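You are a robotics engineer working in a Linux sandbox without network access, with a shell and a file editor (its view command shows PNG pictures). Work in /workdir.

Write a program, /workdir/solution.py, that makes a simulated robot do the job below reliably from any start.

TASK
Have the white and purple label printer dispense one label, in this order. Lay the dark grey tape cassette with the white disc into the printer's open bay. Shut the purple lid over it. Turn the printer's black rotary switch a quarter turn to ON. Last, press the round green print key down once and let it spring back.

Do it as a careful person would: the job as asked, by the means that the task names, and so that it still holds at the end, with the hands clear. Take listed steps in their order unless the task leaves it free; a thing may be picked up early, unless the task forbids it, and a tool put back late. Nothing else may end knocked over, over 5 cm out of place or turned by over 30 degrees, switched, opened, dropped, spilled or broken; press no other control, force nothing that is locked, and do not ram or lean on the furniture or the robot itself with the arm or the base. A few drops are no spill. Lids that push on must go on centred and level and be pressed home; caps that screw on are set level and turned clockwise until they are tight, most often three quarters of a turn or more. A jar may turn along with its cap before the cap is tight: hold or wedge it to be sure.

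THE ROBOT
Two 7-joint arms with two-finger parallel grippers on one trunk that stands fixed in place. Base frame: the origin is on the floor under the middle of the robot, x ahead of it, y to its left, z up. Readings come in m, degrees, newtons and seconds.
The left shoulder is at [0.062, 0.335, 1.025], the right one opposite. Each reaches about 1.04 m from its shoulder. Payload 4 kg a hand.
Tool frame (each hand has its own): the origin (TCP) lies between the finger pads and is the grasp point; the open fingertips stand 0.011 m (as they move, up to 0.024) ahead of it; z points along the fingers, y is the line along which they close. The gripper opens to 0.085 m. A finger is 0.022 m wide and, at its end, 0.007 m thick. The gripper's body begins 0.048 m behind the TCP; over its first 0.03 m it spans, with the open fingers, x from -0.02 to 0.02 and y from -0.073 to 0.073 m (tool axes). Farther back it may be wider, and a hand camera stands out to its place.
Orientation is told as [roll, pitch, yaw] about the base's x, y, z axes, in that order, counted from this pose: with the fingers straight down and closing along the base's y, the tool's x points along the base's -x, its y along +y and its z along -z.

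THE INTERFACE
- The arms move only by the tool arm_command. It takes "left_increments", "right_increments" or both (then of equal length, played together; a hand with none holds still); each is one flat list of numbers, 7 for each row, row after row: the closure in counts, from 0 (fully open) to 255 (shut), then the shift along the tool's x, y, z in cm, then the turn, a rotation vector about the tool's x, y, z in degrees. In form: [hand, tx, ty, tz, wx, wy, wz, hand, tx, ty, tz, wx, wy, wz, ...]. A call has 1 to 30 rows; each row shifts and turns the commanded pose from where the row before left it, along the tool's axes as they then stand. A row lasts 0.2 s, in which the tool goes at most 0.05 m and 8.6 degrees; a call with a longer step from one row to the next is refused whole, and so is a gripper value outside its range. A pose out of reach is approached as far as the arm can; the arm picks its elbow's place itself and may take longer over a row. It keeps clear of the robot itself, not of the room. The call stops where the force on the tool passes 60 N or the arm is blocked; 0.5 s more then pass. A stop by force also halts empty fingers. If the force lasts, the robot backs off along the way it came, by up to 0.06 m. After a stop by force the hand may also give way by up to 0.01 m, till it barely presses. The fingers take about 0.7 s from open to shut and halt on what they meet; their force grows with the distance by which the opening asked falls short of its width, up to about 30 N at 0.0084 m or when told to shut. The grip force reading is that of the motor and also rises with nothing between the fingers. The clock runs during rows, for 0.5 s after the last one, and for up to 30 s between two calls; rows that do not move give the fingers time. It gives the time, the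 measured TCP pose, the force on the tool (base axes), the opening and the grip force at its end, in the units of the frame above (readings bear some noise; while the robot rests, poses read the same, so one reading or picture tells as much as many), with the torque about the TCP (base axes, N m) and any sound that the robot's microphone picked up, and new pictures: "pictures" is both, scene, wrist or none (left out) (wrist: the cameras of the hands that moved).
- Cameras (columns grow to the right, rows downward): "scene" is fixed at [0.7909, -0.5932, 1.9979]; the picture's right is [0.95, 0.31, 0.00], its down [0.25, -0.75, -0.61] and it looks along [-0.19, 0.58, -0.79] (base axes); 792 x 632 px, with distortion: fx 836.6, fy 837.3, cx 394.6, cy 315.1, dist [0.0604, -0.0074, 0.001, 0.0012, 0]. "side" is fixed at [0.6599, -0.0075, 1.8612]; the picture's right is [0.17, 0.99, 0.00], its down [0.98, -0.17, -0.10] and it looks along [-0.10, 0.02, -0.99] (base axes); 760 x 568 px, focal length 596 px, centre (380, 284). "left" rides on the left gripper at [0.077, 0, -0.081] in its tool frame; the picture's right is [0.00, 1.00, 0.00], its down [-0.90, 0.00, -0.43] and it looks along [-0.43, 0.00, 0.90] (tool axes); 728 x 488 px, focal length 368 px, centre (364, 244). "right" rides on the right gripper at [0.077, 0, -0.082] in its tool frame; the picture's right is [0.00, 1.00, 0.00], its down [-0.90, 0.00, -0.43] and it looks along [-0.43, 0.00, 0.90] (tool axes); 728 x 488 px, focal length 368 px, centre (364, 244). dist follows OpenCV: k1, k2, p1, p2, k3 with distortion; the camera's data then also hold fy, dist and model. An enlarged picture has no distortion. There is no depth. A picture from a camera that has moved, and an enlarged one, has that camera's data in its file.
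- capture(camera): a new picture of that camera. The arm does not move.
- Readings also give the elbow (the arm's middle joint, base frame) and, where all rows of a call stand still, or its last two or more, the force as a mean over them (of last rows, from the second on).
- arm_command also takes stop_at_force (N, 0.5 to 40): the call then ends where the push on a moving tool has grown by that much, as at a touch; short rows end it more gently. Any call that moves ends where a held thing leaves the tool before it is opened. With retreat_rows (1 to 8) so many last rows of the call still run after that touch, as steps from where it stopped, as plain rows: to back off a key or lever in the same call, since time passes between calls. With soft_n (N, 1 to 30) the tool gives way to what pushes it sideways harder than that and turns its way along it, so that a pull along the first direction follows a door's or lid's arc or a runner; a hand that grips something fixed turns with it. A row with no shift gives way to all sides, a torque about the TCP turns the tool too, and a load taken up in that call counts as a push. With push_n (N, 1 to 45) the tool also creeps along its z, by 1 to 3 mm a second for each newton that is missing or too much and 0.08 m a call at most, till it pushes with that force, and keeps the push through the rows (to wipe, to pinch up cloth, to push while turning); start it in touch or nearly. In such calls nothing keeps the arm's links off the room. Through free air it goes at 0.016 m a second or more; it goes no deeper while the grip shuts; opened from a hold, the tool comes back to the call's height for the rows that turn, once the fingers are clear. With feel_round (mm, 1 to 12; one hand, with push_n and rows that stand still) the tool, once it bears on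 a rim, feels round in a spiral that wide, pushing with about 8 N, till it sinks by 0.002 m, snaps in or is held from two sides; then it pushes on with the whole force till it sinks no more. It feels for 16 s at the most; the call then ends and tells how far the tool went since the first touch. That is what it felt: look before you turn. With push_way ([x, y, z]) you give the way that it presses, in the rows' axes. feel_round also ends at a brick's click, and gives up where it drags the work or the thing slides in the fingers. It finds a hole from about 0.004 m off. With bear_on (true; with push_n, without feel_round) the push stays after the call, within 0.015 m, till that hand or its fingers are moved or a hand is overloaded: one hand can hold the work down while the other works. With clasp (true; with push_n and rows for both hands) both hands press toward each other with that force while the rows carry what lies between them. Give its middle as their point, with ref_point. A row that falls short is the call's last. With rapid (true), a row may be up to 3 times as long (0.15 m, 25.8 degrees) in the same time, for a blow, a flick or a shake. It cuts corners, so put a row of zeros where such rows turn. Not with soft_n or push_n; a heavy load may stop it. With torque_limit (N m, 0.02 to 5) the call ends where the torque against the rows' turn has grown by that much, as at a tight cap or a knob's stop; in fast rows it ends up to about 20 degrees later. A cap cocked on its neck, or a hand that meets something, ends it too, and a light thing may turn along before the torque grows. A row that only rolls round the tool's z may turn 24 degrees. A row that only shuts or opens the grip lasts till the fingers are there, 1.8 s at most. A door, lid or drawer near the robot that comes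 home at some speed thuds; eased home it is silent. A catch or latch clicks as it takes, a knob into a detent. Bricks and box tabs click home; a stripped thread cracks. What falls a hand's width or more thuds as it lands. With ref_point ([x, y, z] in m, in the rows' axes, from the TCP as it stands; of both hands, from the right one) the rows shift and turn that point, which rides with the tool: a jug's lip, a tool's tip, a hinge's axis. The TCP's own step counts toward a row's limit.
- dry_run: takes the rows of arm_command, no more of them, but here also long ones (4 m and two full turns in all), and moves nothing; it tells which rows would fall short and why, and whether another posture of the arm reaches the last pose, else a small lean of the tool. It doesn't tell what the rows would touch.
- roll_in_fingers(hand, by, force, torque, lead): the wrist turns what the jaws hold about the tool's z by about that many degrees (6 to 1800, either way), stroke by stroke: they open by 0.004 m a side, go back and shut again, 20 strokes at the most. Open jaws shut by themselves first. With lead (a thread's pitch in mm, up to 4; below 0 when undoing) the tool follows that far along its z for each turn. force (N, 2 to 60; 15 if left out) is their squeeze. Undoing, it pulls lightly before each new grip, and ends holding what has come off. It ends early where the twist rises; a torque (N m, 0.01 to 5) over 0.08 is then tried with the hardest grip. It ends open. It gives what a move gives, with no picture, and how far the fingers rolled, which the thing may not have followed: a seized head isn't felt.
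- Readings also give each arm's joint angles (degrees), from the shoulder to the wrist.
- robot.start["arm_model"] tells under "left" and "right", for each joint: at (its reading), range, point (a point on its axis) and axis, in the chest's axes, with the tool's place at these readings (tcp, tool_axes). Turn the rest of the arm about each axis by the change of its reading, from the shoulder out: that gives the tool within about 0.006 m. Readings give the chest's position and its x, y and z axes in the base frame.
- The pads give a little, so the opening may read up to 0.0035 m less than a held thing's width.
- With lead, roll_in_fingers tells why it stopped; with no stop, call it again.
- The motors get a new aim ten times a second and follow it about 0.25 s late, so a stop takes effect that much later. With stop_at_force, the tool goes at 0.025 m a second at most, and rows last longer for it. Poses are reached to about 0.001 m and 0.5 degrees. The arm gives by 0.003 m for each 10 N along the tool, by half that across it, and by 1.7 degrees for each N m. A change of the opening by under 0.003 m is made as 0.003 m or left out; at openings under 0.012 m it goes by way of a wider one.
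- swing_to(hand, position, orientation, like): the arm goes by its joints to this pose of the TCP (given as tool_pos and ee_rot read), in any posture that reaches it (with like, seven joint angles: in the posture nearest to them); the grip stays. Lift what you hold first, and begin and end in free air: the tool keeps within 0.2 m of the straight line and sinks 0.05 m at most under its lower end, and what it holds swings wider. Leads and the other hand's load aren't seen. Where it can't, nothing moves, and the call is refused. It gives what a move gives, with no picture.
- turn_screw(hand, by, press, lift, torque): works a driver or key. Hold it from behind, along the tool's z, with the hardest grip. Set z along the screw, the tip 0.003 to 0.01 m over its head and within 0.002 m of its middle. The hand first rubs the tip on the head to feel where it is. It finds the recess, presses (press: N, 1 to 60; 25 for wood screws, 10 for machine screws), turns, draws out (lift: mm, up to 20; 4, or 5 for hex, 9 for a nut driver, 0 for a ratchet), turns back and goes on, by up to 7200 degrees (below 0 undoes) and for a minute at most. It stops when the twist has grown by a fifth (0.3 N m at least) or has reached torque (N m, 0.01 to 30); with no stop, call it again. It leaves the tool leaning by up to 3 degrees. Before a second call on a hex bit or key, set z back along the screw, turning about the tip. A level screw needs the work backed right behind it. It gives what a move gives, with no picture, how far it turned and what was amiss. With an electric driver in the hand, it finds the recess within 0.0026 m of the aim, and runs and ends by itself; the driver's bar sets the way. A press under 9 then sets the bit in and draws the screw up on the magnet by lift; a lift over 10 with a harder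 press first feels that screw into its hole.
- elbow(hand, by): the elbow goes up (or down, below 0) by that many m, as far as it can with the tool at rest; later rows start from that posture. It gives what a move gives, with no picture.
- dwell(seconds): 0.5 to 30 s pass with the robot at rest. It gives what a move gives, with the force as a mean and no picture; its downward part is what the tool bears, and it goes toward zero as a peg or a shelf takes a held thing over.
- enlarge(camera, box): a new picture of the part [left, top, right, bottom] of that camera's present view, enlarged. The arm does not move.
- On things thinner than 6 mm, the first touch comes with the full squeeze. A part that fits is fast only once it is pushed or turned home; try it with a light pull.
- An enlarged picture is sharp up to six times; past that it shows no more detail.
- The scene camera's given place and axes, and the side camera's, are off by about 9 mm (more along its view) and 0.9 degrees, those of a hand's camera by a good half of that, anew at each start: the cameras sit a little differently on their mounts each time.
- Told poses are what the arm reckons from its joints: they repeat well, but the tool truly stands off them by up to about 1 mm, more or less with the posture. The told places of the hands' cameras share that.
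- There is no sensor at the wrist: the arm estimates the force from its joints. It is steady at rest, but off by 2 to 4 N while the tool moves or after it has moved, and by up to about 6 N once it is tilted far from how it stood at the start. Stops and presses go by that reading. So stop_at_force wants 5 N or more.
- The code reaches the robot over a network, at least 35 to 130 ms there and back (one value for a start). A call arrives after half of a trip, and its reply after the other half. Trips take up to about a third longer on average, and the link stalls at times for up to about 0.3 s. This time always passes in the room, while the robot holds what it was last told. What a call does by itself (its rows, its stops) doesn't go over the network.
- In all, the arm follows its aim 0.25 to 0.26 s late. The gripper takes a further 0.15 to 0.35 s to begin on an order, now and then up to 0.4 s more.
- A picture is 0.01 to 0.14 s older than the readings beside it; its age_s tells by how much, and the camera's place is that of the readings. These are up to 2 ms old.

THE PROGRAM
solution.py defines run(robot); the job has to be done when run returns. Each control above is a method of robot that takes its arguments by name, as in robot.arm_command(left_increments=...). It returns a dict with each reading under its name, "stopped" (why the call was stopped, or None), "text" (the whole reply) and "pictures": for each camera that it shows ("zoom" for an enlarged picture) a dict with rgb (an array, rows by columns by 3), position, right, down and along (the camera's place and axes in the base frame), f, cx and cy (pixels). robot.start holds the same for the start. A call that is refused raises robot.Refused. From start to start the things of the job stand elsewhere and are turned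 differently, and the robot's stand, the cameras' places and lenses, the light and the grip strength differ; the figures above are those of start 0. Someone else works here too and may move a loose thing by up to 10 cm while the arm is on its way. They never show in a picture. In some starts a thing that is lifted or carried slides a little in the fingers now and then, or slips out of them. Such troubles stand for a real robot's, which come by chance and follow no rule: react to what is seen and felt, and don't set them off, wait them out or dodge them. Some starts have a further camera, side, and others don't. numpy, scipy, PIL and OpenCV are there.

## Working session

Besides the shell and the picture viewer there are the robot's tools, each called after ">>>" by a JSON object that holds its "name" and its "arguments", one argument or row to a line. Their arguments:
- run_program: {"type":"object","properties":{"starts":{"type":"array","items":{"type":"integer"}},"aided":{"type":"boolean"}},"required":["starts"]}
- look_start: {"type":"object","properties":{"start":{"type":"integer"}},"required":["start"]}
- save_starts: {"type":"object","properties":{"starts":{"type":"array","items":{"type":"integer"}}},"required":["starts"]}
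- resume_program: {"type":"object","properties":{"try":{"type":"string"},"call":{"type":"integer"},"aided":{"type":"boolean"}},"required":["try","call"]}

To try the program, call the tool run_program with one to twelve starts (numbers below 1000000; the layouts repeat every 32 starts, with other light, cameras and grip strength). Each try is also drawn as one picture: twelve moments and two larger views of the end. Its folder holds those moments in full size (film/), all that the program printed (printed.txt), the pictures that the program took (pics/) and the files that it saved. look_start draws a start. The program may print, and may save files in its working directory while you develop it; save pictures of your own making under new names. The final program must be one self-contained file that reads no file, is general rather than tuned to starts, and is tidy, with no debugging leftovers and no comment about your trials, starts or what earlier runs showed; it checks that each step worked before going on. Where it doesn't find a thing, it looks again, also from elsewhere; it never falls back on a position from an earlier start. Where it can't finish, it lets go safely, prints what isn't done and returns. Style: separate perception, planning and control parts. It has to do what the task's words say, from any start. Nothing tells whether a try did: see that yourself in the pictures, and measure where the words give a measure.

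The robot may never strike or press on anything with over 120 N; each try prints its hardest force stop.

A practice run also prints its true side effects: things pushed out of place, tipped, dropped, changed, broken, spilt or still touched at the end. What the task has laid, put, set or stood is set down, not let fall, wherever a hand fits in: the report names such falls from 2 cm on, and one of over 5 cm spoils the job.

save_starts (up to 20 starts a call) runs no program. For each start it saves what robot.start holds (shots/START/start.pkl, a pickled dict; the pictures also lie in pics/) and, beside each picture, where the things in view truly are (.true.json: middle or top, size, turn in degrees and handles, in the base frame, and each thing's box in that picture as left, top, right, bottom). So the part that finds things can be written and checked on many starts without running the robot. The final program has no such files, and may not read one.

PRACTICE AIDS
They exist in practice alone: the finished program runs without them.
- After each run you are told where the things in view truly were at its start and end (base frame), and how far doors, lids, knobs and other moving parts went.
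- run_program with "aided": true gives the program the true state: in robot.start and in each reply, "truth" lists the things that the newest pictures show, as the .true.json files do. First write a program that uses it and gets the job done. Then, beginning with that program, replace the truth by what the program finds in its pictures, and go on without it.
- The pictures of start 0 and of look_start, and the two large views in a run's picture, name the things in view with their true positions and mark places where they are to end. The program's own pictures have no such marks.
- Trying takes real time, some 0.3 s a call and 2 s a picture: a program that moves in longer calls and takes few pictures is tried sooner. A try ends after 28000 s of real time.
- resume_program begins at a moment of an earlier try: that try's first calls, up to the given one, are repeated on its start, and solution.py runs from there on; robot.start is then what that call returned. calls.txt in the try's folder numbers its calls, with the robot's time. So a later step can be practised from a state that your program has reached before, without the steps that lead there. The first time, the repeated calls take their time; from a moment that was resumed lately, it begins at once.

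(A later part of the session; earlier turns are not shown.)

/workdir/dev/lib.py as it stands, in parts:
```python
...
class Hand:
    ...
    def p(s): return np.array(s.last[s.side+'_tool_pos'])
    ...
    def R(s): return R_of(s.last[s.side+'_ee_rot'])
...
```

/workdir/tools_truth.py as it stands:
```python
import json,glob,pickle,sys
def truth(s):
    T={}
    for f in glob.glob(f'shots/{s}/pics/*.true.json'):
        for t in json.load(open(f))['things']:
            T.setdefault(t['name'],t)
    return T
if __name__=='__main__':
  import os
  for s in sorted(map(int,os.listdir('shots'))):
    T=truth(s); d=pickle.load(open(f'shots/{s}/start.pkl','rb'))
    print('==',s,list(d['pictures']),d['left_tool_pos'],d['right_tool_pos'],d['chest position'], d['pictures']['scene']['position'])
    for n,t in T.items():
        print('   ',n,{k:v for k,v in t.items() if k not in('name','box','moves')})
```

>>> {"name": "run_program", "arguments": {
  "starts": [10,11,12,13,14,15,16,17,18,19],
  "aided": true
}}

```text
start 10: the program ran to its end; ended at 34 s after 20 calls; force stops 0; side effects: none; picture: runs/011_start10/film.png
truly, at the start (base frame, m): tape cassette middle [0.543, 0.102, 0.888], turned 13.0 degrees; label printer cassette bay top [0.83, 0.06, 0.92], turned -90.0 degrees; label printer lid middle [0.887, 0.06, 0.984], turned to 110.0 degrees (shut 0.0, open 110.0); label printer switch middle [0.83, -0.025, 0.953], turned to 0.0 degrees (shut 0.0, open 90.0); label printer print key middle [0.755, -0.03, 0.921], slid to -0.0 (shut 0.0, open 0.005); ceiling light switch middle [0.48, 0.467, 1.2], turned to 7.0 degrees (shut -7.0, open 7.0); painted finger plate middle [0.57, -0.12, 0.884], turned 0.0 degrees; spliced lead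 middle [0.57, -0.2, 0.885], turned 5.0 degrees; hot-air stand nozzle middle [0.702, -0.38, 1.153], slid to 0.0 (shut 0.0, open 0.1)
truly, at the end (base frame, m): tape cassette middle [0.543, 0.102, 0.888], turned 13.0 degrees; label printer cassette bay top [0.83, 0.06, 0.92], turned -90.0 degrees; label printer lid middle [0.887, 0.06, 0.984], turned to 110.0 degrees (shut 0.0, open 110.0); label printer switch middle [0.83, -0.025, 0.953], turned to 0.0 degrees (shut 0.0, open 90.0); label printer print key middle [0.755, -0.03, 0.921], slid to -0.0 (shut 0.0, open 0.005); painted finger plate middle [0.57, -0.12, 0.884], turned 0.0 degrees; hot-air stand nozzle middle [0.702, -0.38, 1.153], slid to 0.0 (shut 0.0, open 0.1); spliced lead middle [0.57, -0.2, 0.885], turned 5.0 degrees; label printer middle [0.8, 0.043, 0.91], turned -90.0 degrees; electric bench wire drawer middle [0.688, -0.04, 0.738], slid to 0.0 (shut 0.0, open 0.351); twelve volt bulb middle [0.6, -0.55, 0.906], turned -90.0 degrees; six volt bulb middle [0.6, -0.6, 0.903], turned -90.0 degrees; hot-air stand dial middle [0.777, -0.416, 0.928], turned to 0.0 degrees (shut 0.0, open 120.0); ceiling light switch middle [0.48, 0.467, 1.2], turned to 7.0 degrees (shut -7.0, open 7.0)
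truly, parts that move: label printer lid turns from 0 (shut) to 110 (open) degrees: 110 at the start, 110 to 110 on the way, 110 at the end; label printer switch turns from 0 (shut) to 90 (open) degrees: 0 at the start, 0 to 0 on the way, 0 at the end; label printer print key slides from 0 (shut) to 5 (open) mm: -0 at the start, -0 to -0 on the way, -0 at the end; ceiling light switch turns from -7 (shut) to 7 (open) degrees: 7 at the start, 7 to 7 on the way, 7 at the end; hot-air stand nozzle slides from 0 (shut) to 100 (open) mm: 0 at the start, 0 to 0 on the way, 0 at the end; hot-air stand dial turns from 0 (shut) to 120 (open) degrees: 0 at the start, 0 to 0 on the way, 0 at the end; electric bench wire drawer slides from 0 (shut) to 351 (open) mm: 0 at the start, 0 to 0 on the way, 0 at the end; relays drawer slides from 0 (shut) to 100 (open) mm: -0 at the start, -0 to -0 on the way, -0 at the end

start 11: the program ran to its end; ended at 32 s after 20 calls; force stops 0; side effects: none; picture: runs/011_start11/film.png
truly, at the start (base frame, m): tape cassette middle [0.623, -0.044, 0.888], turned -23.0 degrees; label printer cassette bay top [0.88, 0.06, 0.92], turned -90.0 degrees; label printer lid middle [0.937, 0.06, 0.984], turned to 110.0 degrees (shut 0.0, open 110.0); label printer switch middle [0.88, -0.025, 0.953], turned to 0.0 degrees (shut 0.0, open 90.0); label printer print key middle [0.805, -0.03, 0.921], slid to -0.0 (shut 0.0, open 0.005); ceiling light switch middle [0.53, 0.467, 1.2], turned to 7.0 degrees (shut -7.0, open 7.0); painted finger plate middle [0.62, -0.12, 0.884], turned 0.0 degrees; spliced lead middle [0.62, -0.2, 0.885], turned 5.0 degrees
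truly, at the end (base frame, m): tape cassette middle [0.623, -0.044, 0.888], turned -23.0 degrees; label printer cassette bay top [0.88, 0.06, 0.92], turned -90.0 degrees; label printer lid middle [0.937, 0.06, 0.984], turned to 110.0 degrees (shut 0.0, open 110.0); label printer switch middle [0.88, -0.025, 0.953], turned to 0.0 degrees (shut 0.0, open 90.0); label printer print key middle [0.805, -0.03, 0.921], slid to -0.0 (shut 0.0, open 0.005); painted finger plate middle [0.62, -0.12, 0.884], turned 0.0 degrees; spliced lead middle [0.62, -0.2, 0.885], turned 5.0 degrees; electric bench wire drawer middle [0.738, -0.04, 0.738], slid to 0.0 (shut 0.0, open 0.351); label printer middle [0.85, 0.043, 0.91], turned -90.0 degrees; hot-air stand nozzle middle [0.752, -0.38, 1.153], slid to 0.0 (shut 0.0, open 0.1); twelve volt bulb middle [0.65, -0.55, 0.906], turned -90.0 degrees; electric bench tape drawer middle [0.738, -0.04, 0.58], slid to 0.0 (shut 0.0, open 0.351)
truly, parts that move: label printer lid turns from 0 (shut) to 110 (open) degrees: 110 at the start, 110 to 110 on the way, 110 at the end; label printer switch turns from 0 (shut) to 90 (open) degrees: 0 at the start, 0 to 0 on the way, 0 at the end; label printer print key slides from 0 (shut) to 5 (open) mm: -0 at the start, -0 to -0 on the way, -0 at the end; ceiling light switch turns from -7 (shut) to 7 (open) degrees: 7 at the start, 7 to 7 on the way, 7 at the end; hot-air stand nozzle slides from 0 (shut) to 100 (open) mm: 0 at the start, 0 to 0 on the way, 0 at the end; electric bench wire drawer slides from 0 (shut) to 351 (open) mm: 0 at the start, 0 to 0 on the way, 0 at the end; crimps drawer slides from 0 (shut) to 100 (open) mm: 0 at the start, 0 to 0 on the way, 0 at the end; relays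 drawer slides from 0 (shut) to 100 (open) mm: -0 at the start, -0 to -0 on the way, -0 at the end

start 12: the program ran to its end; ended at 34 s after 20 calls; force stops 0; side effects: none; picture: runs/011_start12/film.png
truly, at the start (base frame, m): tape cassette middle [0.667, 0.134, 0.888], turned 92.0 degrees; label printer cassette bay top [0.83, 0.06, 0.92], turned -90.0 degrees; label printer lid middle [0.887, 0.06, 0.984], turned to 110.0 degrees (shut 0.0, open 110.0); label printer switch middle [0.83, -0.025, 0.953], turned to 0.0 degrees (shut 0.0, open 90.0); label printer print key middle [0.755, -0.03, 0.921], slid to -0.0 (shut 0.0, open 0.005); ceiling light switch middle [0.48, 0.467, 1.2], turned to 7.0 degrees (shut -7.0, open 7.0); painted finger plate middle [0.57, -0.12, 0.884], turned 0.0 degrees; spliced lead middle [0.57, -0.2, 0.885], turned 5.0 degrees; hot-air stand nozzle middle [0.702, -0.38, 1.153], slid to 0.0 (shut 0.0, open 0.1)
truly, at the end (base frame, m): tape cassette middle [0.667, 0.134, 0.888], turned 92.0 degrees; label printer cassette bay top [0.83, 0.06, 0.92], turned -90.0 degrees; label printer lid middle [0.887, 0.06, 0.984], turned to 110.0 degrees (shut 0.0, open 110.0); label printer switch middle [0.83, -0.025, 0.953], turned to 0.0 degrees (shut 0.0, open 90.0); label printer print key middle [0.755, -0.03, 0.921], slid to -0.0 (shut 0.0, open 0.005); label printer middle [0.8, 0.043, 0.91], turned -90.0 degrees; painted finger plate middle [0.57, -0.12, 0.884], turned 0.0 degrees; electric bench wire drawer middle [0.688, -0.04, 0.738], slid to 0.0 (shut 0.0, open 0.351); hot-air stand nozzle middle [0.702, -0.38, 1.153], slid to 0.0 (shut 0.0, open 0.1); spliced lead middle [0.57, -0.2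, 0.885], turned 5.0 degrees; twelve volt bulb middle [0.6, -0.55, 0.906], turned -90.0 degrees; ceiling light switch middle [0.48, 0.467, 1.2], turned to 7.0 degrees (shut -7.0, open 7.0); electric bench tape drawer middle [0.688, -0.04, 0.58], slid to 0.0 (shut 0.0, open 0.351); six volt bulb middle [0.6, -0.6, 0.903], turned -90.0 degrees
truly, parts that move: label printer lid turns from 0 (shut) to 110 (open) degrees: 110 at the start, 110 to 110 on the way, 110 at the end; label printer switch turns from 0 (shut) to 90 (open) degrees: 0 at the start, 0 to 0 on the way, 0 at the end; label printer print key slides from 0 (shut) to 5 (open) mm: -0 at the start, -0 to -0 on the way, -0 at the end; ceiling light switch turns from -7 (shut) to 7 (open) degrees: 7 at the start, 7 to 7 on the way, 7 at the end; hot-air stand nozzle slides from 0 (shut) to 100 (open) mm: 0 at the start, 0 to 0 on the way, 0 at the end; electric bench wire drawer slides from 0 (shut) to 351 (open) mm: 0 at the start, 0 to 0 on the way, 0 at the end; switches drawer slides from 0 (shut) to 100 (open) mm: 0 at the start, 0 to 0 on the way, 0 at the end; electric bench tape drawer slides from 0 (shut) to 351 (open) mm: 0 at the start, 0 to 0 on the way, 0 at the end

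start 13: the program ran to its end; ended at 30 s after 20 calls; force stops 0; side effects: none; picture: runs/011_start13/film.png
truly, at the start (base frame, m): tape cassette middle [0.615, 0.088, 0.888], turned 163.0 degrees; label printer cassette bay top [0.83, 0.06, 0.92], turned -90.0 degrees; label printer lid middle [0.887, 0.06, 0.984], turned to 110.0 degrees (shut 0.0, open 110.0); label printer switch middle [0.83, -0.025, 0.953], turned to 0.0 degrees (shut 0.0, open 90.0); label printer print key middle [0.755, -0.03, 0.921], slid to -0.0 (shut 0.0, open 0.005); ceiling light switch middle [0.48, 0.467, 1.2], turned to 7.0 degrees (shut -7.0, open 7.0); painted finger plate middle [0.57, -0.12, 0.884], turned 0.0 degrees; spliced lead middle [0.57, -0.2, 0.885], turned 5.0 degrees; hot-air stand nozzle middle [0.702, -0.38, 1.153], slid to 0.0 (shut 0.0, open 0.1)
truly, at the end (base frame, m): tape cassette middle [0.615, 0.088, 0.888], turned 163.0 degrees; label printer cassette bay top [0.83, 0.06, 0.92], turned -90.0 degrees; label printer lid middle [0.887, 0.06, 0.984], turned to 110.0 degrees (shut 0.0, open 110.0); label printer switch middle [0.83, -0.025, 0.953], turned to 0.0 degrees (shut 0.0, open 90.0); label printer print key middle [0.755, -0.03, 0.921], slid to -0.0 (shut 0.0, open 0.005); painted finger plate middle [0.57, -0.12, 0.884], turned 0.0 degrees; hot-air stand nozzle middle [0.702, -0.38, 1.153], slid to 0.0 (shut 0.0, open 0.1); label printer middle [0.8, 0.043, 0.91], turned -90.0 degrees; electric bench wire drawer middle [0.688, -0.04, 0.738], slid to 0.0 (shut 0.0, open 0.351); spliced lead middle [0.57, -0.2, 0.885], turned 5.0 degrees; twelve volt bulb middle [0.6, -0.55, 0.906], turned -90.0 degrees; six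 volt bulb middle [0.6, -0.6, 0.903], turned -90.0 degrees; ceiling light switch middle [0.48, 0.467, 1.2], turned to 7.0 degrees (shut -7.0, open 7.0); hot-air stand dial middle [0.777, -0.416, 0.928], turned to 0.0 degrees (shut 0.0, open 120.0); electric bench tape drawer middle [0.688, -0.04, 0.58], slid to 0.0 (shut 0.0, open 0.351)
truly, parts that move: label printer lid turns from 0 (shut) to 110 (open) degrees: 110 at the start, 110 to 110 on the way, 110 at the end; label printer switch turns from 0 (shut) to 90 (open) degrees: 0 at the start, 0 to 0 on the way, 0 at the end; label printer print key slides from 0 (shut) to 5 (open) mm: -0 at the start, -0 to -0 on the way, -0 at the end; ceiling light switch turns from -7 (shut) to 7 (open) degrees: 7 at the start, 7 to 7 on the way, 7 at the end; hot-air stand nozzle slides from 0 (shut) to 100 (open) mm: 0 at the start, 0 to 0 on the way, 0 at the end; hot-air stand dial turns from 0 (shut) to 120 (open) degrees: 0 at the start, 0 to 0 on the way, 0 at the end; electric bench wire drawer slides from 0 (shut) to 351 (open) mm: 0 at the start, 0 to 0 on the way, 0 at the end; switches drawer slides from 0 (shut) to 100 (open) mm: 0 at the start, 0 to 0 on the way, 0 at the end

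start 14: the program ran to its end; ended at 34 s after 20 calls; force stops 0; side effects: none; picture: runs/011_start14/film.png
truly, at the start (base frame, m): tape cassette middle [0.545, 0.104, 0.888], turned 102.0 degrees; label printer cassette bay top [0.83, 0.11, 0.92], turned -90.0 degrees; label printer lid middle [0.887, 0.11, 0.984], turned to 110.0 degrees (shut 0.0, open 110.0); label printer switch middle [0.83, 0.025, 0.953], turned to 0.0 degrees (shut 0.0, open 90.0); label printer print key middle [0.755, 0.02, 0.921], slid to -0.0 (shut 0.0, open 0.005); ceiling light switch middle [0.48, 0.517, 1.2], turned to 7.0 degrees (shut -7.0, open 7.0); spliced lead middle [0.57, -0.15, 0.885], turned 5.0 degrees; painted finger plate middle [0.57, -0.07, 0.884], turned 0.0 degrees; hot-air stand nozzle middle [0.702, -0.33, 1.153], slid to 0.0 (shut 0.0, open 0.1)
truly, at the end (base frame, m): tape cassette middle [0.545, 0.104, 0.888], turned 102.0 degrees; label printer cassette bay top [0.83, 0.11, 0.92], turned -90.0 degrees; label printer lid middle [0.887, 0.11, 0.984], turned to 110.0 degrees (shut 0.0, open 110.0); label printer switch middle [0.83, 0.025, 0.953], turned to 0.0 degrees (shut 0.0, open 90.0); label printer print key middle [0.755, 0.02, 0.921], slid to -0.0 (shut 0.0, open 0.005); painted finger plate middle [0.57, -0.07, 0.884], turned 0.0 degrees; spliced lead middle [0.57, -0.15, 0.885], turned 5.0 degrees; hot-air stand nozzle middle [0.702, -0.33, 1.153], slid to 0.0 (shut 0.0, open 0.1); electric bench wire drawer middle [0.688, 0.01, 0.738], slid to 0.0 (shut 0.0, open 0.351); label printer middle [0.8, 0.093, 0.91], turned -90.0 degrees; twelve volt bulb middle [0.6, -0.5, 0.906], turned -90.0 degrees; six volt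 bulb middle [0.6, -0.55, 0.903], turned -90.0 degrees; hot-air stand dial middle [0.777, -0.366, 0.928], turned to 0.0 degrees (shut 0.0, open 120.0)
truly, parts that move: label printer lid turns from 0 (shut) to 110 (open) degrees: 110 at the start, 110 to 110 on the way, 110 at the end; label printer switch turns from 0 (shut) to 90 (open) degrees: 0 at the start, 0 to 0 on the way, 0 at the end; label printer print key slides from 0 (shut) to 5 (open) mm: -0 at the start, -0 to -0 on the way, -0 at the end; ceiling light switch turns from -7 (shut) to 7 (open) degrees: 7 at the start, 7 to 7 on the way, 7 at the end; hot-air stand nozzle slides from 0 (shut) to 100 (open) mm: 0 at the start, 0 to 0 on the way, 0 at the end; hot-air stand dial turns from 0 (shut) to 120 (open) degrees: 0 at the start, 0 to 0 on the way, 0 at the end; electric bench wire drawer slides from 0 (shut) to 351 (open) mm: 0 at the start, 0 to 0 on the way, 0 at the end; switches drawer slides from 0 (shut) to 100 (open) mm: 0 at the start, 0 to 0 on the way, 0 at the end

start 15: the program ran to its end; ended at 32 s after 19 calls; force stops 0; side effects: none; picture: runs/011_start15/film.png
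truly, at the start (base frame, m): tape cassette middle [0.78, -0.066, 0.888], turned -76.0 degrees; label printer cassette bay top [0.83, 0.11, 0.92], turned -90.0 degrees; label printer lid middle [0.887, 0.11, 0.984], turned to 110.0 degrees (shut 0.0, open 110.0); label printer switch middle [0.83, 0.025, 0.953], turned to 0.0 degrees (shut 0.0, open 90.0); label printer print key middle [0.755, 0.02, 0.921], slid to -0.0 (shut 0.0, open 0.005); ceiling light switch middle [0.48, 0.517, 1.2], turned to 7.0 degrees (shut -7.0, open 7.0); twelve volt bulb middle [0.6, -0.5, 0.906], turned -90.0 degrees; six volt bulb middle [0.6, -0.55, 0.903], turned -90.0 degrees; hot-air stand nozzle middle [0.702, -0.33, 1.153], slid to 0.0 (shut 0.0, open 0.1); yellow duster middle [0.57, -0.751, 0.883], its own corners [[0.528, -0.807, 0.881], [0.533, -0.808, 0.883], [0.535, -0.807, 0.884], [0.53, -0.805, 0.887]], 27% lying open
truly, at the end (base frame, m): tape cassette middle [0.78, -0.066, 0.888], turned -76.0 degrees; label printer cassette bay top [0.83, 0.11, 0.92], turned -90.0 degrees; label printer lid middle [0.887, 0.11, 0.984], turned to 110.0 degrees (shut 0.0, open 110.0); label printer switch middle [0.83, 0.025, 0.953], turned to 0.0 degrees (shut 0.0, open 90.0); label printer print key middle [0.755, 0.02, 0.921], slid to -0.0 (shut 0.0, open 0.005); painted finger plate middle [0.57, -0.07, 0.884], turned 0.0 degrees; spliced lead middle [0.57, -0.15, 0.885], turned 5.0 degrees; label printer middle [0.8, 0.093, 0.91], turned -90.0 degrees; electric bench wire drawer middle [0.688, 0.01, 0.738], slid to 0.0 (shut 0.0, open 0.351); hot-air stand middle [0.783, -0.33, 1.045], turned -90.0 degrees; hot-air stand dial middle [0.777, -0.366, 0.928], turned to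 0.0 degrees (shut 0.0, open 120.0); hot-air stand nozzle middle [0.702, -0.33, 1.153], slid to 0.0 (shut 0.0, open 0.1); label printer cord middle [1.017, -0.001, 0.907]; twelve volt bulb middle [0.6, -0.5, 0.906], turned -90.0 degrees; six volt bulb middle [0.6, -0.55, 0.903], turned -90.0 degrees; electric bench tape drawer middle [0.688, 0.01, 0.58], slid to 0.0 (shut 0.0, open 0.351)
truly, parts that move: label printer lid turns from 0 (shut) to 110 (open) degrees: 110 at the start, 110 to 110 on the way, 110 at the end; label printer switch turns from 0 (shut) to 90 (open) degrees: 0 at the start, 0 to 0 on the way, 0 at the end; label printer print key slides from 0 (shut) to 5 (open) mm: -0 at the start, -0 to -0 on the way, -0 at the end; ceiling light switch turns from -7 (shut) to 7 (open) degrees: 7 at the start, 7 to 7 on the way, 7 at the end; hot-air stand nozzle slides from 0 (shut) to 100 (open) mm: 0 at the start, 0 to 0 on the way, 0 at the end; electric bench wire drawer slides from 0 (shut) to 351 (open) mm: 0 at the start, 0 to 0 on the way, 0 at the end; crimps drawer slides from 0 (shut) to 100 (open) mm: 0 at the start, 0 to 0 on the way, 0 at the end; sleeves drawer slides from 0 (shut) to 100 (open) mm: -0 at the start, -0 to -0 on the way, -0 at the end

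start 16: the program ran to its end; ended at 30 s after 20 calls; force stops 0; side effects: none; picture: runs/011_start16/film.png
truly, at the start (base frame, m): tape cassette middle [0.539, 0.013, 0.888], turned 0.0 degrees; label printer cassette bay top [0.83, 0.01, 0.92], turned -90.0 degrees; label printer lid middle [0.887, 0.01, 0.984], turned to 110.0 degrees (shut 0.0, open 110.0); label printer switch middle [0.83, -0.075, 0.953], turned to 0.0 degrees (shut 0.0, open 90.0); label printer print key middle [0.755, -0.08, 0.921], slid to -0.0 (shut 0.0, open 0.005); ceiling light switch middle [0.48, 0.417, 1.2], turned to 7.0 degrees (shut -7.0, open 7.0); painted finger plate middle [0.57, -0.17, 0.884], turned 0.0 degrees; spliced lead middle [0.57, -0.25, 0.885], turned 5.0 degrees
truly, at the end (base frame, m): tape cassette middle [0.539, 0.013, 0.888], turned 0.0 degrees; label printer cassette bay top [0.83, 0.01, 0.92], turned -90.0 degrees; label printer lid middle [0.887, 0.01, 0.984], turned to 110.0 degrees (shut 0.0, open 110.0); label printer switch middle [0.83, -0.075, 0.953], turned to 0.0 degrees (shut 0.0, open 90.0); label printer print key middle [0.755, -0.08, 0.921], slid to -0.0 (shut 0.0, open 0.005); painted finger plate middle [0.57, -0.17, 0.884], turned 0.0 degrees; spliced lead middle [0.57, -0.25, 0.885], turned 5.0 degrees; electric bench wire drawer middle [0.688, -0.09, 0.738], slid to 0.0 (shut 0.0, open 0.351); label printer middle [0.8, -0.007, 0.91], turned -90.0 degrees; hot-air stand nozzle middle [0.702, -0.43, 1.153], slid to 0.0 (shut 0.0, open 0.1); twelve volt bulb middle [0.6, -0.6, 0.906], turned -90.0 degrees
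truly, parts that move: label printer lid turns from 0 (shut) to 110 (open) degrees: 110 at the start, 110 to 110 on the way, 110 at the end; label printer switch turns from 0 (shut) to 90 (open) degrees: 0 at the start, 0 to 0 on the way, 0 at the end; label printer print key slides from 0 (shut) to 5 (open) mm: -0 at the start, -0 to -0 on the way, -0 at the end; ceiling light switch turns from -7 (shut) to 7 (open) degrees: 7 at the start, 7 to 7 on the way, 7 at the end; hot-air stand nozzle slides from 0 (shut) to 100 (open) mm: 0 at the start, 0 to 0 on the way, 0 at the end; electric bench wire drawer slides from 0 (shut) to 351 (open) mm: 0 at the start, 0 to 0 on the way, 0 at the end; electric bench tape drawer slides from 0 (shut) to 351 (open) mm: 0 at the start, 0 to 0 on the way, 0 at the end; hot-air stand dial turns from 0 (shut) to 120 (open) degrees: 0 at the start, 0 to 0 on the way, 0 at the end

start 17: the program ran to its end; ended at 33 s after 20 calls; force stops 0; side effects: none; picture: runs/011_start17/film.png
truly, at the start (base frame, m): tape cassette middle [0.543, 0.066, 0.888], turned 126.0 degrees; label printer cassette bay top [0.83, 0.06, 0.92], turned -90.0 degrees; label printer lid middle [0.887, 0.06, 0.984], turned to 110.0 degrees (shut 0.0, open 110.0); label printer switch middle [0.83, -0.025, 0.953], turned to 0.0 degrees (shut 0.0, open 90.0); label printer print key middle [0.755, -0.03, 0.921], slid to -0.0 (shut 0.0, open 0.005); ceiling light switch middle [0.48, 0.467, 1.2], turned to 7.0 degrees (shut -7.0, open 7.0); spliced lead middle [0.57, -0.2, 0.885], turned 5.0 degrees; painted finger plate middle [0.57, -0.12, 0.884], turned 0.0 degrees; hot-air stand nozzle middle [0.702, -0.38, 1.153],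 slid to 0.0 (shut 0.0, open 0.1)
truly, at the end (base frame, m): tape cassette middle [0.543, 0.066, 0.888], turned 126.0 degrees; label printer cassette bay top [0.83, 0.06, 0.92], turned -90.0 degrees; label printer lid middle [0.887, 0.06, 0.984], turned to 110.0 degrees (shut 0.0, open 110.0); label printer switch middle [0.83, -0.025, 0.953], turned to 0.0 degrees (shut 0.0, open 90.0); label printer print key middle [0.755, -0.03, 0.921], slid to -0.0 (shut 0.0, open 0.005); painted finger plate middle [0.57, -0.12, 0.884], turned 0.0 degrees; hot-air stand nozzle middle [0.702, -0.38, 1.153], slid to 0.0 (shut 0.0, open 0.1); label printer middle [0.8, 0.043, 0.91], turned -90.0 degrees; spliced lead middle [0.57, -0.2, 0.885], turned 5.0 degrees; electric bench wire drawer middle [0.688, -0.04, 0.738], slid to 0.0 (shut 0.0, open 0.351); twelve volt bulb middle [0.6, -0.55, 0.906], turned -90.0 degrees; ceiling light switch middle [0.48, 0.467, 1.2], turned to 7.0 degrees (shut -7.0, open 7.0); six volt bulb middle [0.6, -0.6, 0.903], turned -90.0 degrees
truly, parts that move: label printer lid turns from 0 (shut) to 110 (open) degrees: 110 at the start, 110 to 110 on the way, 110 at the end; label printer switch turns from 0 (shut) to 90 (open) degrees: 0 at the start, 0 to 0 on the way, 0 at the end; label printer print key slides from 0 (shut) to 5 (open) mm: -0 at the start, -0 to -0 on the way, -0 at the end; ceiling light switch turns from -7 (shut) to 7 (open) degrees: 7 at the start, 7 to 7 on the way, 7 at the end; hot-air stand nozzle slides from 0 (shut) to 100 (open) mm: 0 at the start, 0 to 0 on the way, 0 at the end; electric bench wire drawer slides from 0 (shut) to 351 (open) mm: 0 at the start, 0 to 0 on the way, 0 at the end; crimps drawer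 slides from 0 (shut) to 100 (open) mm: 0 at the start, 0 to 0 on the way, 0 at the end; sleeves drawer slides from 0 (shut) to 100 (open) mm: -0 at the start, -0 to -0 on the way, -0 at the end

start 18: the program ran to its end; ended at 33 s after 20 calls; force stops 0; side effects: none; picture: runs/011_start18/film.png
truly, at the start (base frame, m): tape cassette middle [0.669, 0.061, 0.888], turned -169.0 degrees; label printer cassette bay top [0.83, 0.11, 0.92], turned -90.0 degrees; label printer lid middle [0.887, 0.11, 0.984], turned to 110.0 degrees (shut 0.0, open 110.0); label printer switch middle [0.83, 0.025, 0.953], turned to 0.0 degrees (shut 0.0, open 90.0); label printer print key middle [0.755, 0.02, 0.921], slid to -0.0 (shut 0.0, open 0.005); spliced lead middle [0.57, -0.15, 0.885], turned 5.0 degrees; painted finger plate middle [0.57, -0.07, 0.884], turned 0.0 degrees; hot-air stand nozzle middle [0.702, -0.33, 1.153], slid to 0.0 (shut 0.0, open 0.1)
truly, at the end (base frame, m): tape cassette middle [0.669, 0.061, 0.888], turned -169.0 degrees; label printer cassette bay top [0.83, 0.11, 0.92], turned -90.0 degrees; label printer lid middle [0.887, 0.11, 0.984], turned to 110.0 degrees (shut 0.0, open 110.0); label printer switch middle [0.83, 0.025, 0.953], turned to 0.0 degrees (shut 0.0, open 90.0); label printer print key middle [0.755, 0.02, 0.921], slid to -0.0 (shut 0.0, open 0.005); painted finger plate middle [0.57, -0.07, 0.884], turned 0.0 degrees; label printer middle [0.8, 0.093, 0.91], turned -90.0 degrees; spliced lead middle [0.57, -0.15, 0.885], turned 5.0 degrees; electric bench wire drawer middle [0.688, 0.01, 0.738], slid to 0.0 (shut 0.0, open 0.351); hot-air stand nozzle middle [0.702, -0.33, 1.153], slid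 to 0.0 (shut 0.0, open 0.1); twelve volt bulb middle [0.6, -0.5, 0.906], turned -90.0 degrees; electric bench tape drawer middle [0.688, 0.01, 0.58], slid to 0.0 (shut 0.0, open 0.351); six volt bulb middle [0.6, -0.55, 0.903], turned -90.0 degrees; label printer cord middle [1.017, -0.001, 0.907]
truly, parts that move: label printer lid turns from 0 (shut) to 110 (open) degrees: 110 at the start, 110 to 110 on the way, 110 at the end; label printer switch turns from 0 (shut) to 90 (open) degrees: 0 at the start, 0 to 0 on the way, 0 at the end; label printer print key slides from 0 (shut) to 5 (open) mm: -0 at the start, -0 to -0 on the way, -0 at the end; hot-air stand nozzle slides from 0 (shut) to 100 (open) mm: 0 at the start, 0 to 0 on the way, 0 at the end; electric bench wire drawer slides from 0 (shut) to 351 (open) mm: 0 at the start, 0 to 0 on the way, 0 at the end; crimps drawer slides from 0 (shut) to 100 (open) mm: 0 at the start, 0 to 0 on the way, 0 at the end; relays drawer slides from 0 (shut) to 100 (open) mm: -0 at the start, -0 to -0 on the way, -0 at the end; sleeves drawer slides from 0 (shut) to 100 (open) mm: -0 at the start, -0 to -0 on the way, -0 at the end

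start 19: the program ran to its end; ended at 31 s after 20 calls; force stops 0; side effects: none; picture: runs/011_start19/film.png
truly, at the start (base frame, m): tape cassette middle [0.551, 0.017, 0.888], turned 155.0 degrees; label printer cassette bay top [0.83, 0.11, 0.92], turned -90.0 degrees; label printer lid middle [0.887, 0.11, 0.984], turned to 110.0 degrees (shut 0.0, open 110.0); label printer switch middle [0.83, 0.025, 0.953], turned to 0.0 degrees (shut 0.0, open 90.0); label printer print key middle [0.755, 0.02, 0.921], slid to -0.0 (shut 0.0, open 0.005); ceiling light switch middle [0.48, 0.517, 1.2], turned to 7.0 degrees (shut -7.0, open 7.0); spliced lead middle [0.57, -0.15, 0.885], turned 5.0 degrees; hot-air stand nozzle middle [0.702, -0.33, 1.153], slid to 0.0 (shut 0.0, open 0.1); painted finger plate middle [0.57, -0.07, 0.884], turned 0.0 degrees
truly, at the end (base frame, m): tape cassette middle [0.551, 0.017, 0.888], turned 155.0 degrees; label printer cassette bay top [0.83, 0.11, 0.92], turned -90.0 degrees; label printer lid middle [0.887, 0.11, 0.984], turned to 110.0 degrees (shut 0.0, open 110.0); label printer switch middle [0.83, 0.025, 0.953], turned to 0.0 degrees (shut 0.0, open 90.0); label printer print key middle [0.755, 0.02, 0.921], slid to -0.0 (shut 0.0, open 0.005); painted finger plate middle [0.57, -0.07, 0.884], turned 0.0 degrees; spliced lead middle [0.57, -0.15, 0.885], turned 5.0 degrees; hot-air stand nozzle middle [0.702, -0.33, 1.153], slid to 0.0 (shut 0.0, open 0.1); electric bench wire drawer middle [0.688, 0.01, 0.738], slid to 0.0 (shut 0.0, open 0.351); label printer middle [0.8, 0.093, 0.91], turned -90.0 degrees; twelve volt bulb middle [0.6, -0.5, 0.906], turned -90.0 degrees; six volt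 bulb middle [0.6, -0.55, 0.903], turned -90.0 degrees; electric bench tape drawer middle [0.688, 0.01, 0.58], slid to 0.0 (shut 0.0, open 0.351)
truly, parts that move: label printer lid turns from 0 (shut) to 110 (open) degrees: 110 at the start, 110 to 110 on the way, 110 at the end; label printer switch turns from 0 (shut) to 90 (open) degrees: 0 at the start, 0 to 0 on the way, 0 at the end; label printer print key slides from 0 (shut) to 5 (open) mm: -0 at the start, -0 to -0 on the way, -0 at the end; ceiling light switch turns from -7 (shut) to 7 (open) degrees: 7 at the start, 7 to 7 on the way, 7 at the end; hot-air stand nozzle slides from 0 (shut) to 100 (open) mm: 0 at the start, 0 to 0 on the way, 0 at the end; electric bench wire drawer slides from 0 (shut) to 351 (open) mm: 0 at the start, 0 to 0 on the way, 0 at the end; crimps drawer slides from 0 (shut) to 100 (open) mm: 0 at the start, 0 to 0 on the way, 0 at the end; relays drawer slides from 0 (shut) to 100 (open) mm: -0 at the start, -0 to -0 on the way, -0 at the end
```

View /workdir/v/m2.png

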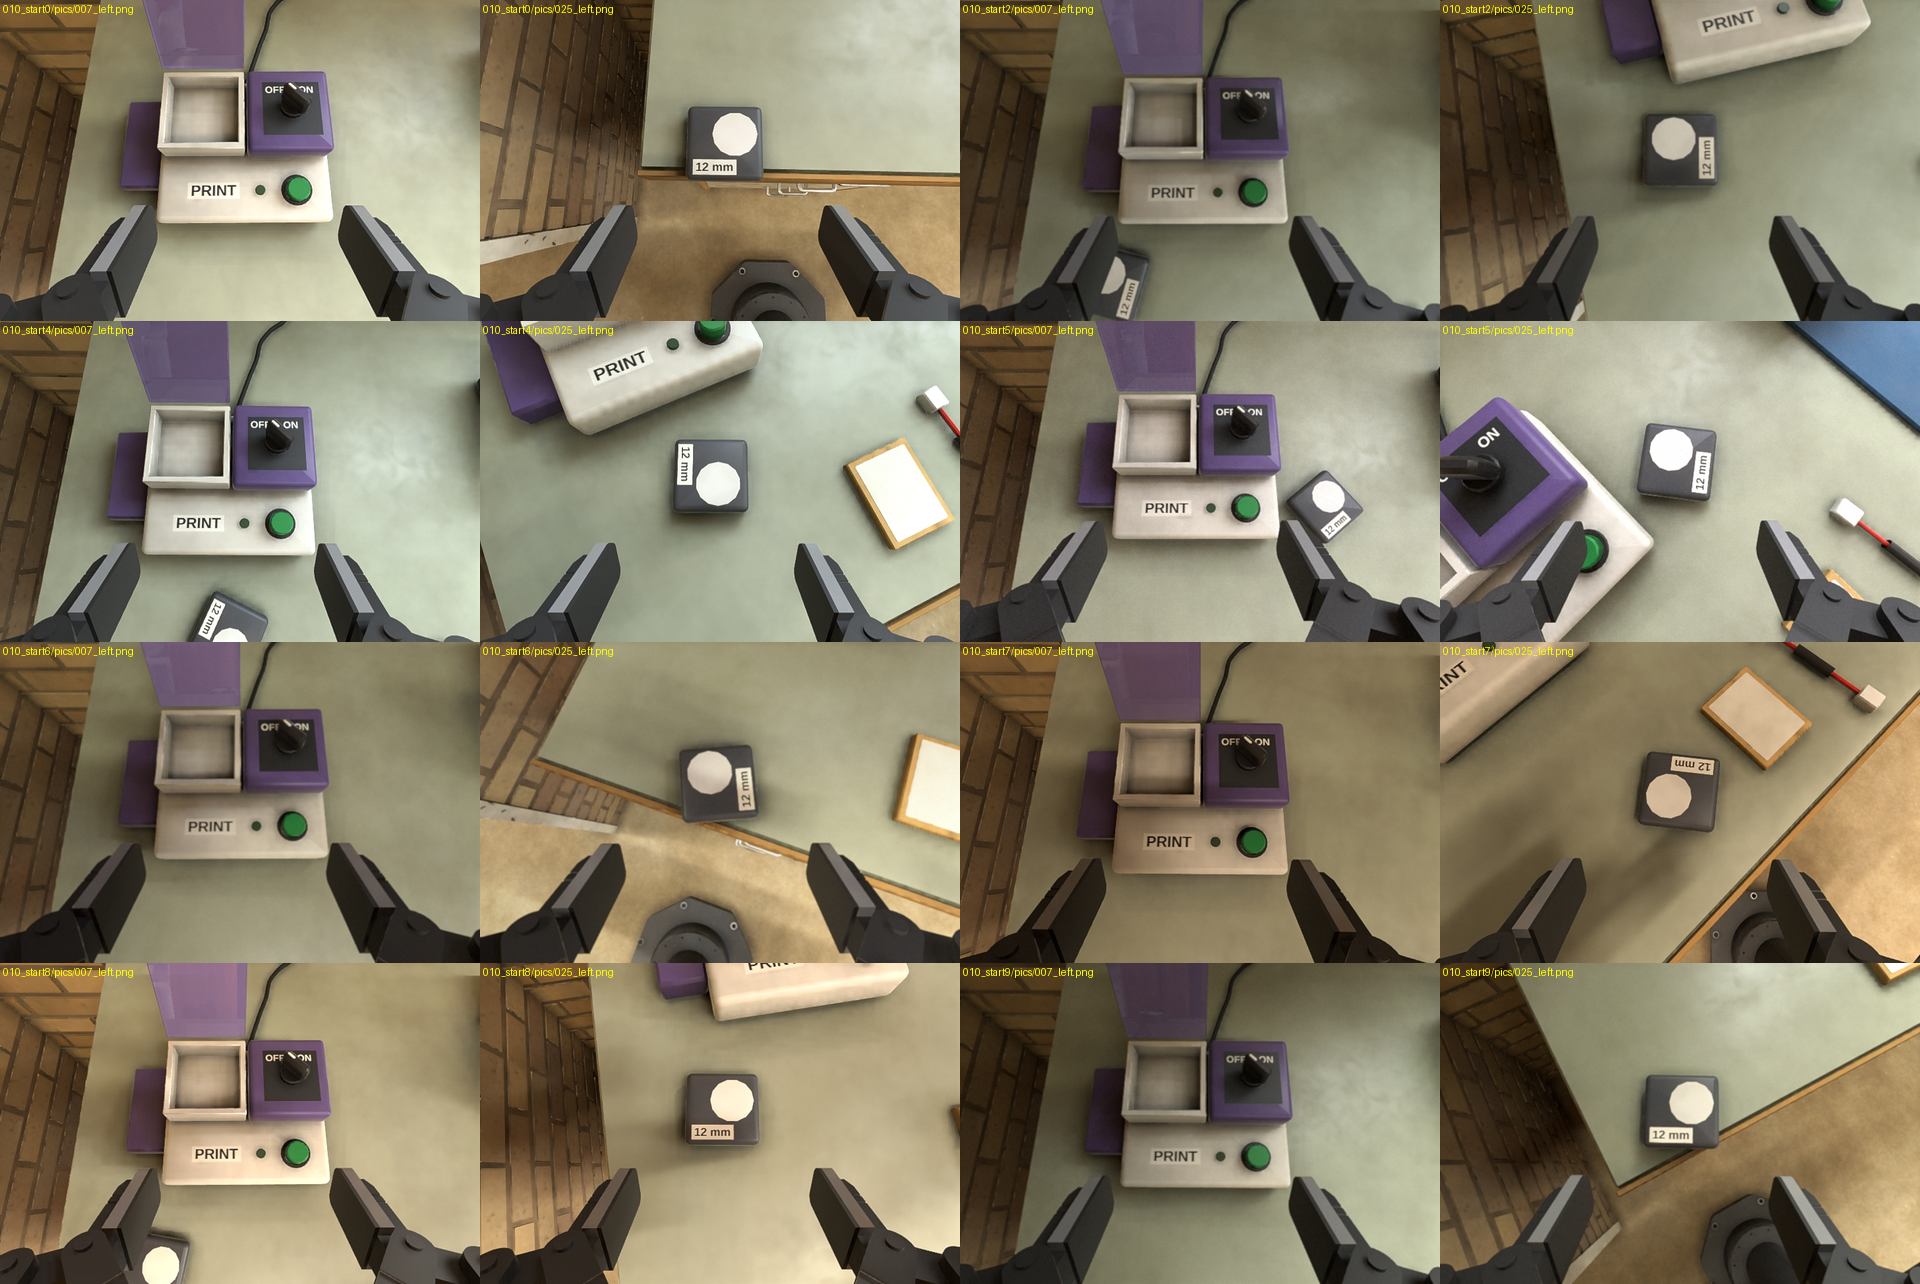

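```bash
mkdir -p /workdir/src && cd /workdir && cat > src/10_geometry.py <<'E'
# ------------------------------------------------------------------ geometry

UP = np.array([0.0, 0.0, 1.0])


def turn(axis, degrees):
    return Rotation.from_euler(axis, degrees, degrees=True).as_matrix()


def unit(vectors):
    return vectors / np.linalg.norm(vectors, axis=-1, keepdims=True)


def wrap(angle, period=360.0):
    return (angle + period / 2) % period - period / 2


def heading(azimuth):
    return np.array([np.cos(np.radians(azimuth)), np.sin(np.radians(azimuth)), 0.0])


class Pose:
    """A frame: its origin p and its axes, the columns of R."""

    def __init__(self, p=(0.0, 0.0, 0.0), R=np.eye(3)):
        self.p, self.R = np.array(p, float), np.array(R, float)

    def __matmul__(self, other):
        return Pose(self.at(other.p), self.R @ other.R)

    def at(self, points):
        return np.asarray(points) @ self.R.T + self.p

    def local(self, points):
        return (np.asarray(points) - self.p) @ self.R

    def inverse(self):
        return Pose(-self.p @ self.R, self.R.T)

    def shifted(self, shift):
        return Pose(self.p + shift, self.R)

    def raised(self, height):
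        return self.shifted(height * UP)

    def nudged(self, twist):
        """Shifted and turned along its own axes (m, rad)."""
        return self @ Pose(twist[:3], Rotation.from_rotvec(twist[3:]).as_matrix())

    def angle_to(self, other):
        return np.degrees(Rotation.from_matrix(self.R.T @ other.R).magnitude())

    def distance_to(self, other):
        return np.linalg.norm(self.p - other.p)

    @property
    def yaw(self):
        return np.degrees(np.arctan2(self.R[1, 0], self.R[0, 0]))

    @property
    def slope(self):
        return np.degrees(np.arccos(np.clip(self.R[2, 2], -1, 1)))


def lean(azimuth, tilt, roll=0.0):
    """Tool axes with the camera on top and the fingers tilted from straight down toward azimuth."""
    return turn("z", azimuth) @ turn("y", -tilt) @ np.diag([1.0, -1.0, -1.0]) @ turn("z", roll)


E
cat > dev/data.py <<'E'
import glob,pickle,numpy as np,sys
sys.path.insert(0,'/workdir')
from tools_truth import truth
def survey(s):
    f=glob.glob(f'/workdir/runs/01[01]_start{s}/log.pkl')[0]
    return {e['tag']:e for e in pickle.load(open(f,'rb'))}
E
cat > dev/t1.py <<'E'
import numpy as np,cv2
from scipy.spatial.transform import Rotation
exec(open('src/10_geometry.py').read())
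from data import *
for s in (0,1,2,7):
    L=survey(s)
    for k in ('over','s0','s1','s3','c1'):
        e=L[k];p=e['pic'];C=Pose(p['position'],np.stack([p['right'],p['down'],p['along']],1));T=Pose(e['p'],e['R'])
        m=T.inverse()@C
        print(s,k,(m.p*1000).round(2),Rotation.from_matrix(m.R).as_euler('xyz',degrees=True).round(2),p['f'],p['cx'],p['cy'],p['age_s'],[x for x in p if x not in('rgb',)][7:])
ims=[]
for s in (0,7):
    im=survey(s)['s0']['pic']['rgb'][80:350,170:530]
    M=(im[...,0].astype(float)+im[...,2])/2-im[...,1]
    ims.append(np.hstack([cv2.resize(im,None,fx=2.6,fy=2.6,interpolation=cv2.INTER_CUBIC),cv2.resize(np.dstack([np.clip(128+M*3,0,255).astype(np.uint8)]*3),None,fx=2.6,fy=2.6,interpolation=cv2.INTER_CUBIC)]))
cv2.imwrite('v/m3.png',np.vstack(ims)[...,::-1])
E
python3 dev/t1.py
```

```text
0 over [ 7.669e+01 -7.000e-02 -8.164e+01] [-25.45   0.12  90.04] 368.5 364.0 244.0 0.019 ['age_s']
0 s0 [ 7.690e+01  1.000e-02 -8.183e+01] [-25.53   0.18  90.  ] 368.5 364.0 244.0 0.037 ['age_s']
0 s1 [ 76.77  -0.1  -81.75] [-2.535e+01  5.000e-02  8.996e+01] 368.5 364.0 244.0 0.046 ['age_s']
0 s3 [ 77.09  -0.11 -81.84] [-25.55   0.12  89.93] 368.5 364.0 244.0 0.044 ['age_s']
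0 c1 [ 76.75   0.2  -81.71] [-25.45   0.1   89.95] 368.5 364.0 244.0 0.047 ['age_s']
1 over [ 77.26  -0.13 -81.32] [-2.544e+01  4.000e-02  9.001e+01] 368.5 364.0 244.0 0.104 ['age_s']
1 s0 [ 77.02  -0.11 -81.69] [-25.46   0.    89.98] 368.5 364.0 244.0 0.081 ['age_s']
1 s1 [ 77.05  -0.21 -81.39] [-2.542e+01 -1.000e-02  9.003e+01] 368.5 364.0 244.0 0.107 ['age_s']
1 s3 [ 76.97  -0.23 -81.22] [-2.548e+01  8.000e-02  8.997e+01] 368.5 364.0 244.0 0.105 ['age_s']
1 c1 [ 77.27  -0.65 -81.45] [-2.545e+01  6.000e-02  9.002e+01] 368.5 364.0 244.0 0.102 ['age_s']
2 over [ 76.96   0.6  -81.47] [-2.555e+01  2.000e-02  9.007e+01] 368.5 364.0 244.0 0.13 ['age_s']
2 s0 [ 7.682e+01  6.000e-02 -8.160e+01] [-2.557e+01  1.000e-02  9.003e+01] 368.5 364.0 244.0 0.117 ['age_s']
2 s1 [ 7.714e+01 -5.000e-02 -8.160e+01] [-25.48   0.11  89.99] 368.5 364.0 244.0 0.139 ['age_s']
2 s3 [ 77.21   0.4  -81.43] [-2.561e+01 -2.000e-02  9.003e+01] 368.5 364.0 244.0 0.116 ['age_s']
2 c1 [ 76.73   0.39 -81.76] [-2.555e+01  9.000e-02  9.004e+01] 368.5 364.0 244.0 0.129 ['age_s']
7 over [ 77.05   0.38 -81.51] [-2.549e+01  1.000e-02  9.005e+01] 368.5 364.0 244.0 0.022 ['age_s']
7 s0 [ 76.87   0.35 -81.33] [-2.549e+01  4.000e-02  9.002e+01] 368.5 364.0 244.0 0.025 ['age_s']
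7 s1 [ 77.02   0.23 -81.38] [-2.544e+01  6.000e-02  9.004e+01] 368.5 364.0 244.0 0.033 ['age_s']
7 s3 [ 77.1    0.25 -81.64] [-25.48   0.1   90.02] 368.5 364.0 244.0 0.042 ['age_s']
7 c1 [ 76.99   0.35 -81.72] [-2.545e+01  3.000e-02  9.005e+01] 368.5 364.0 244.0 0.034 ['age_s']
```

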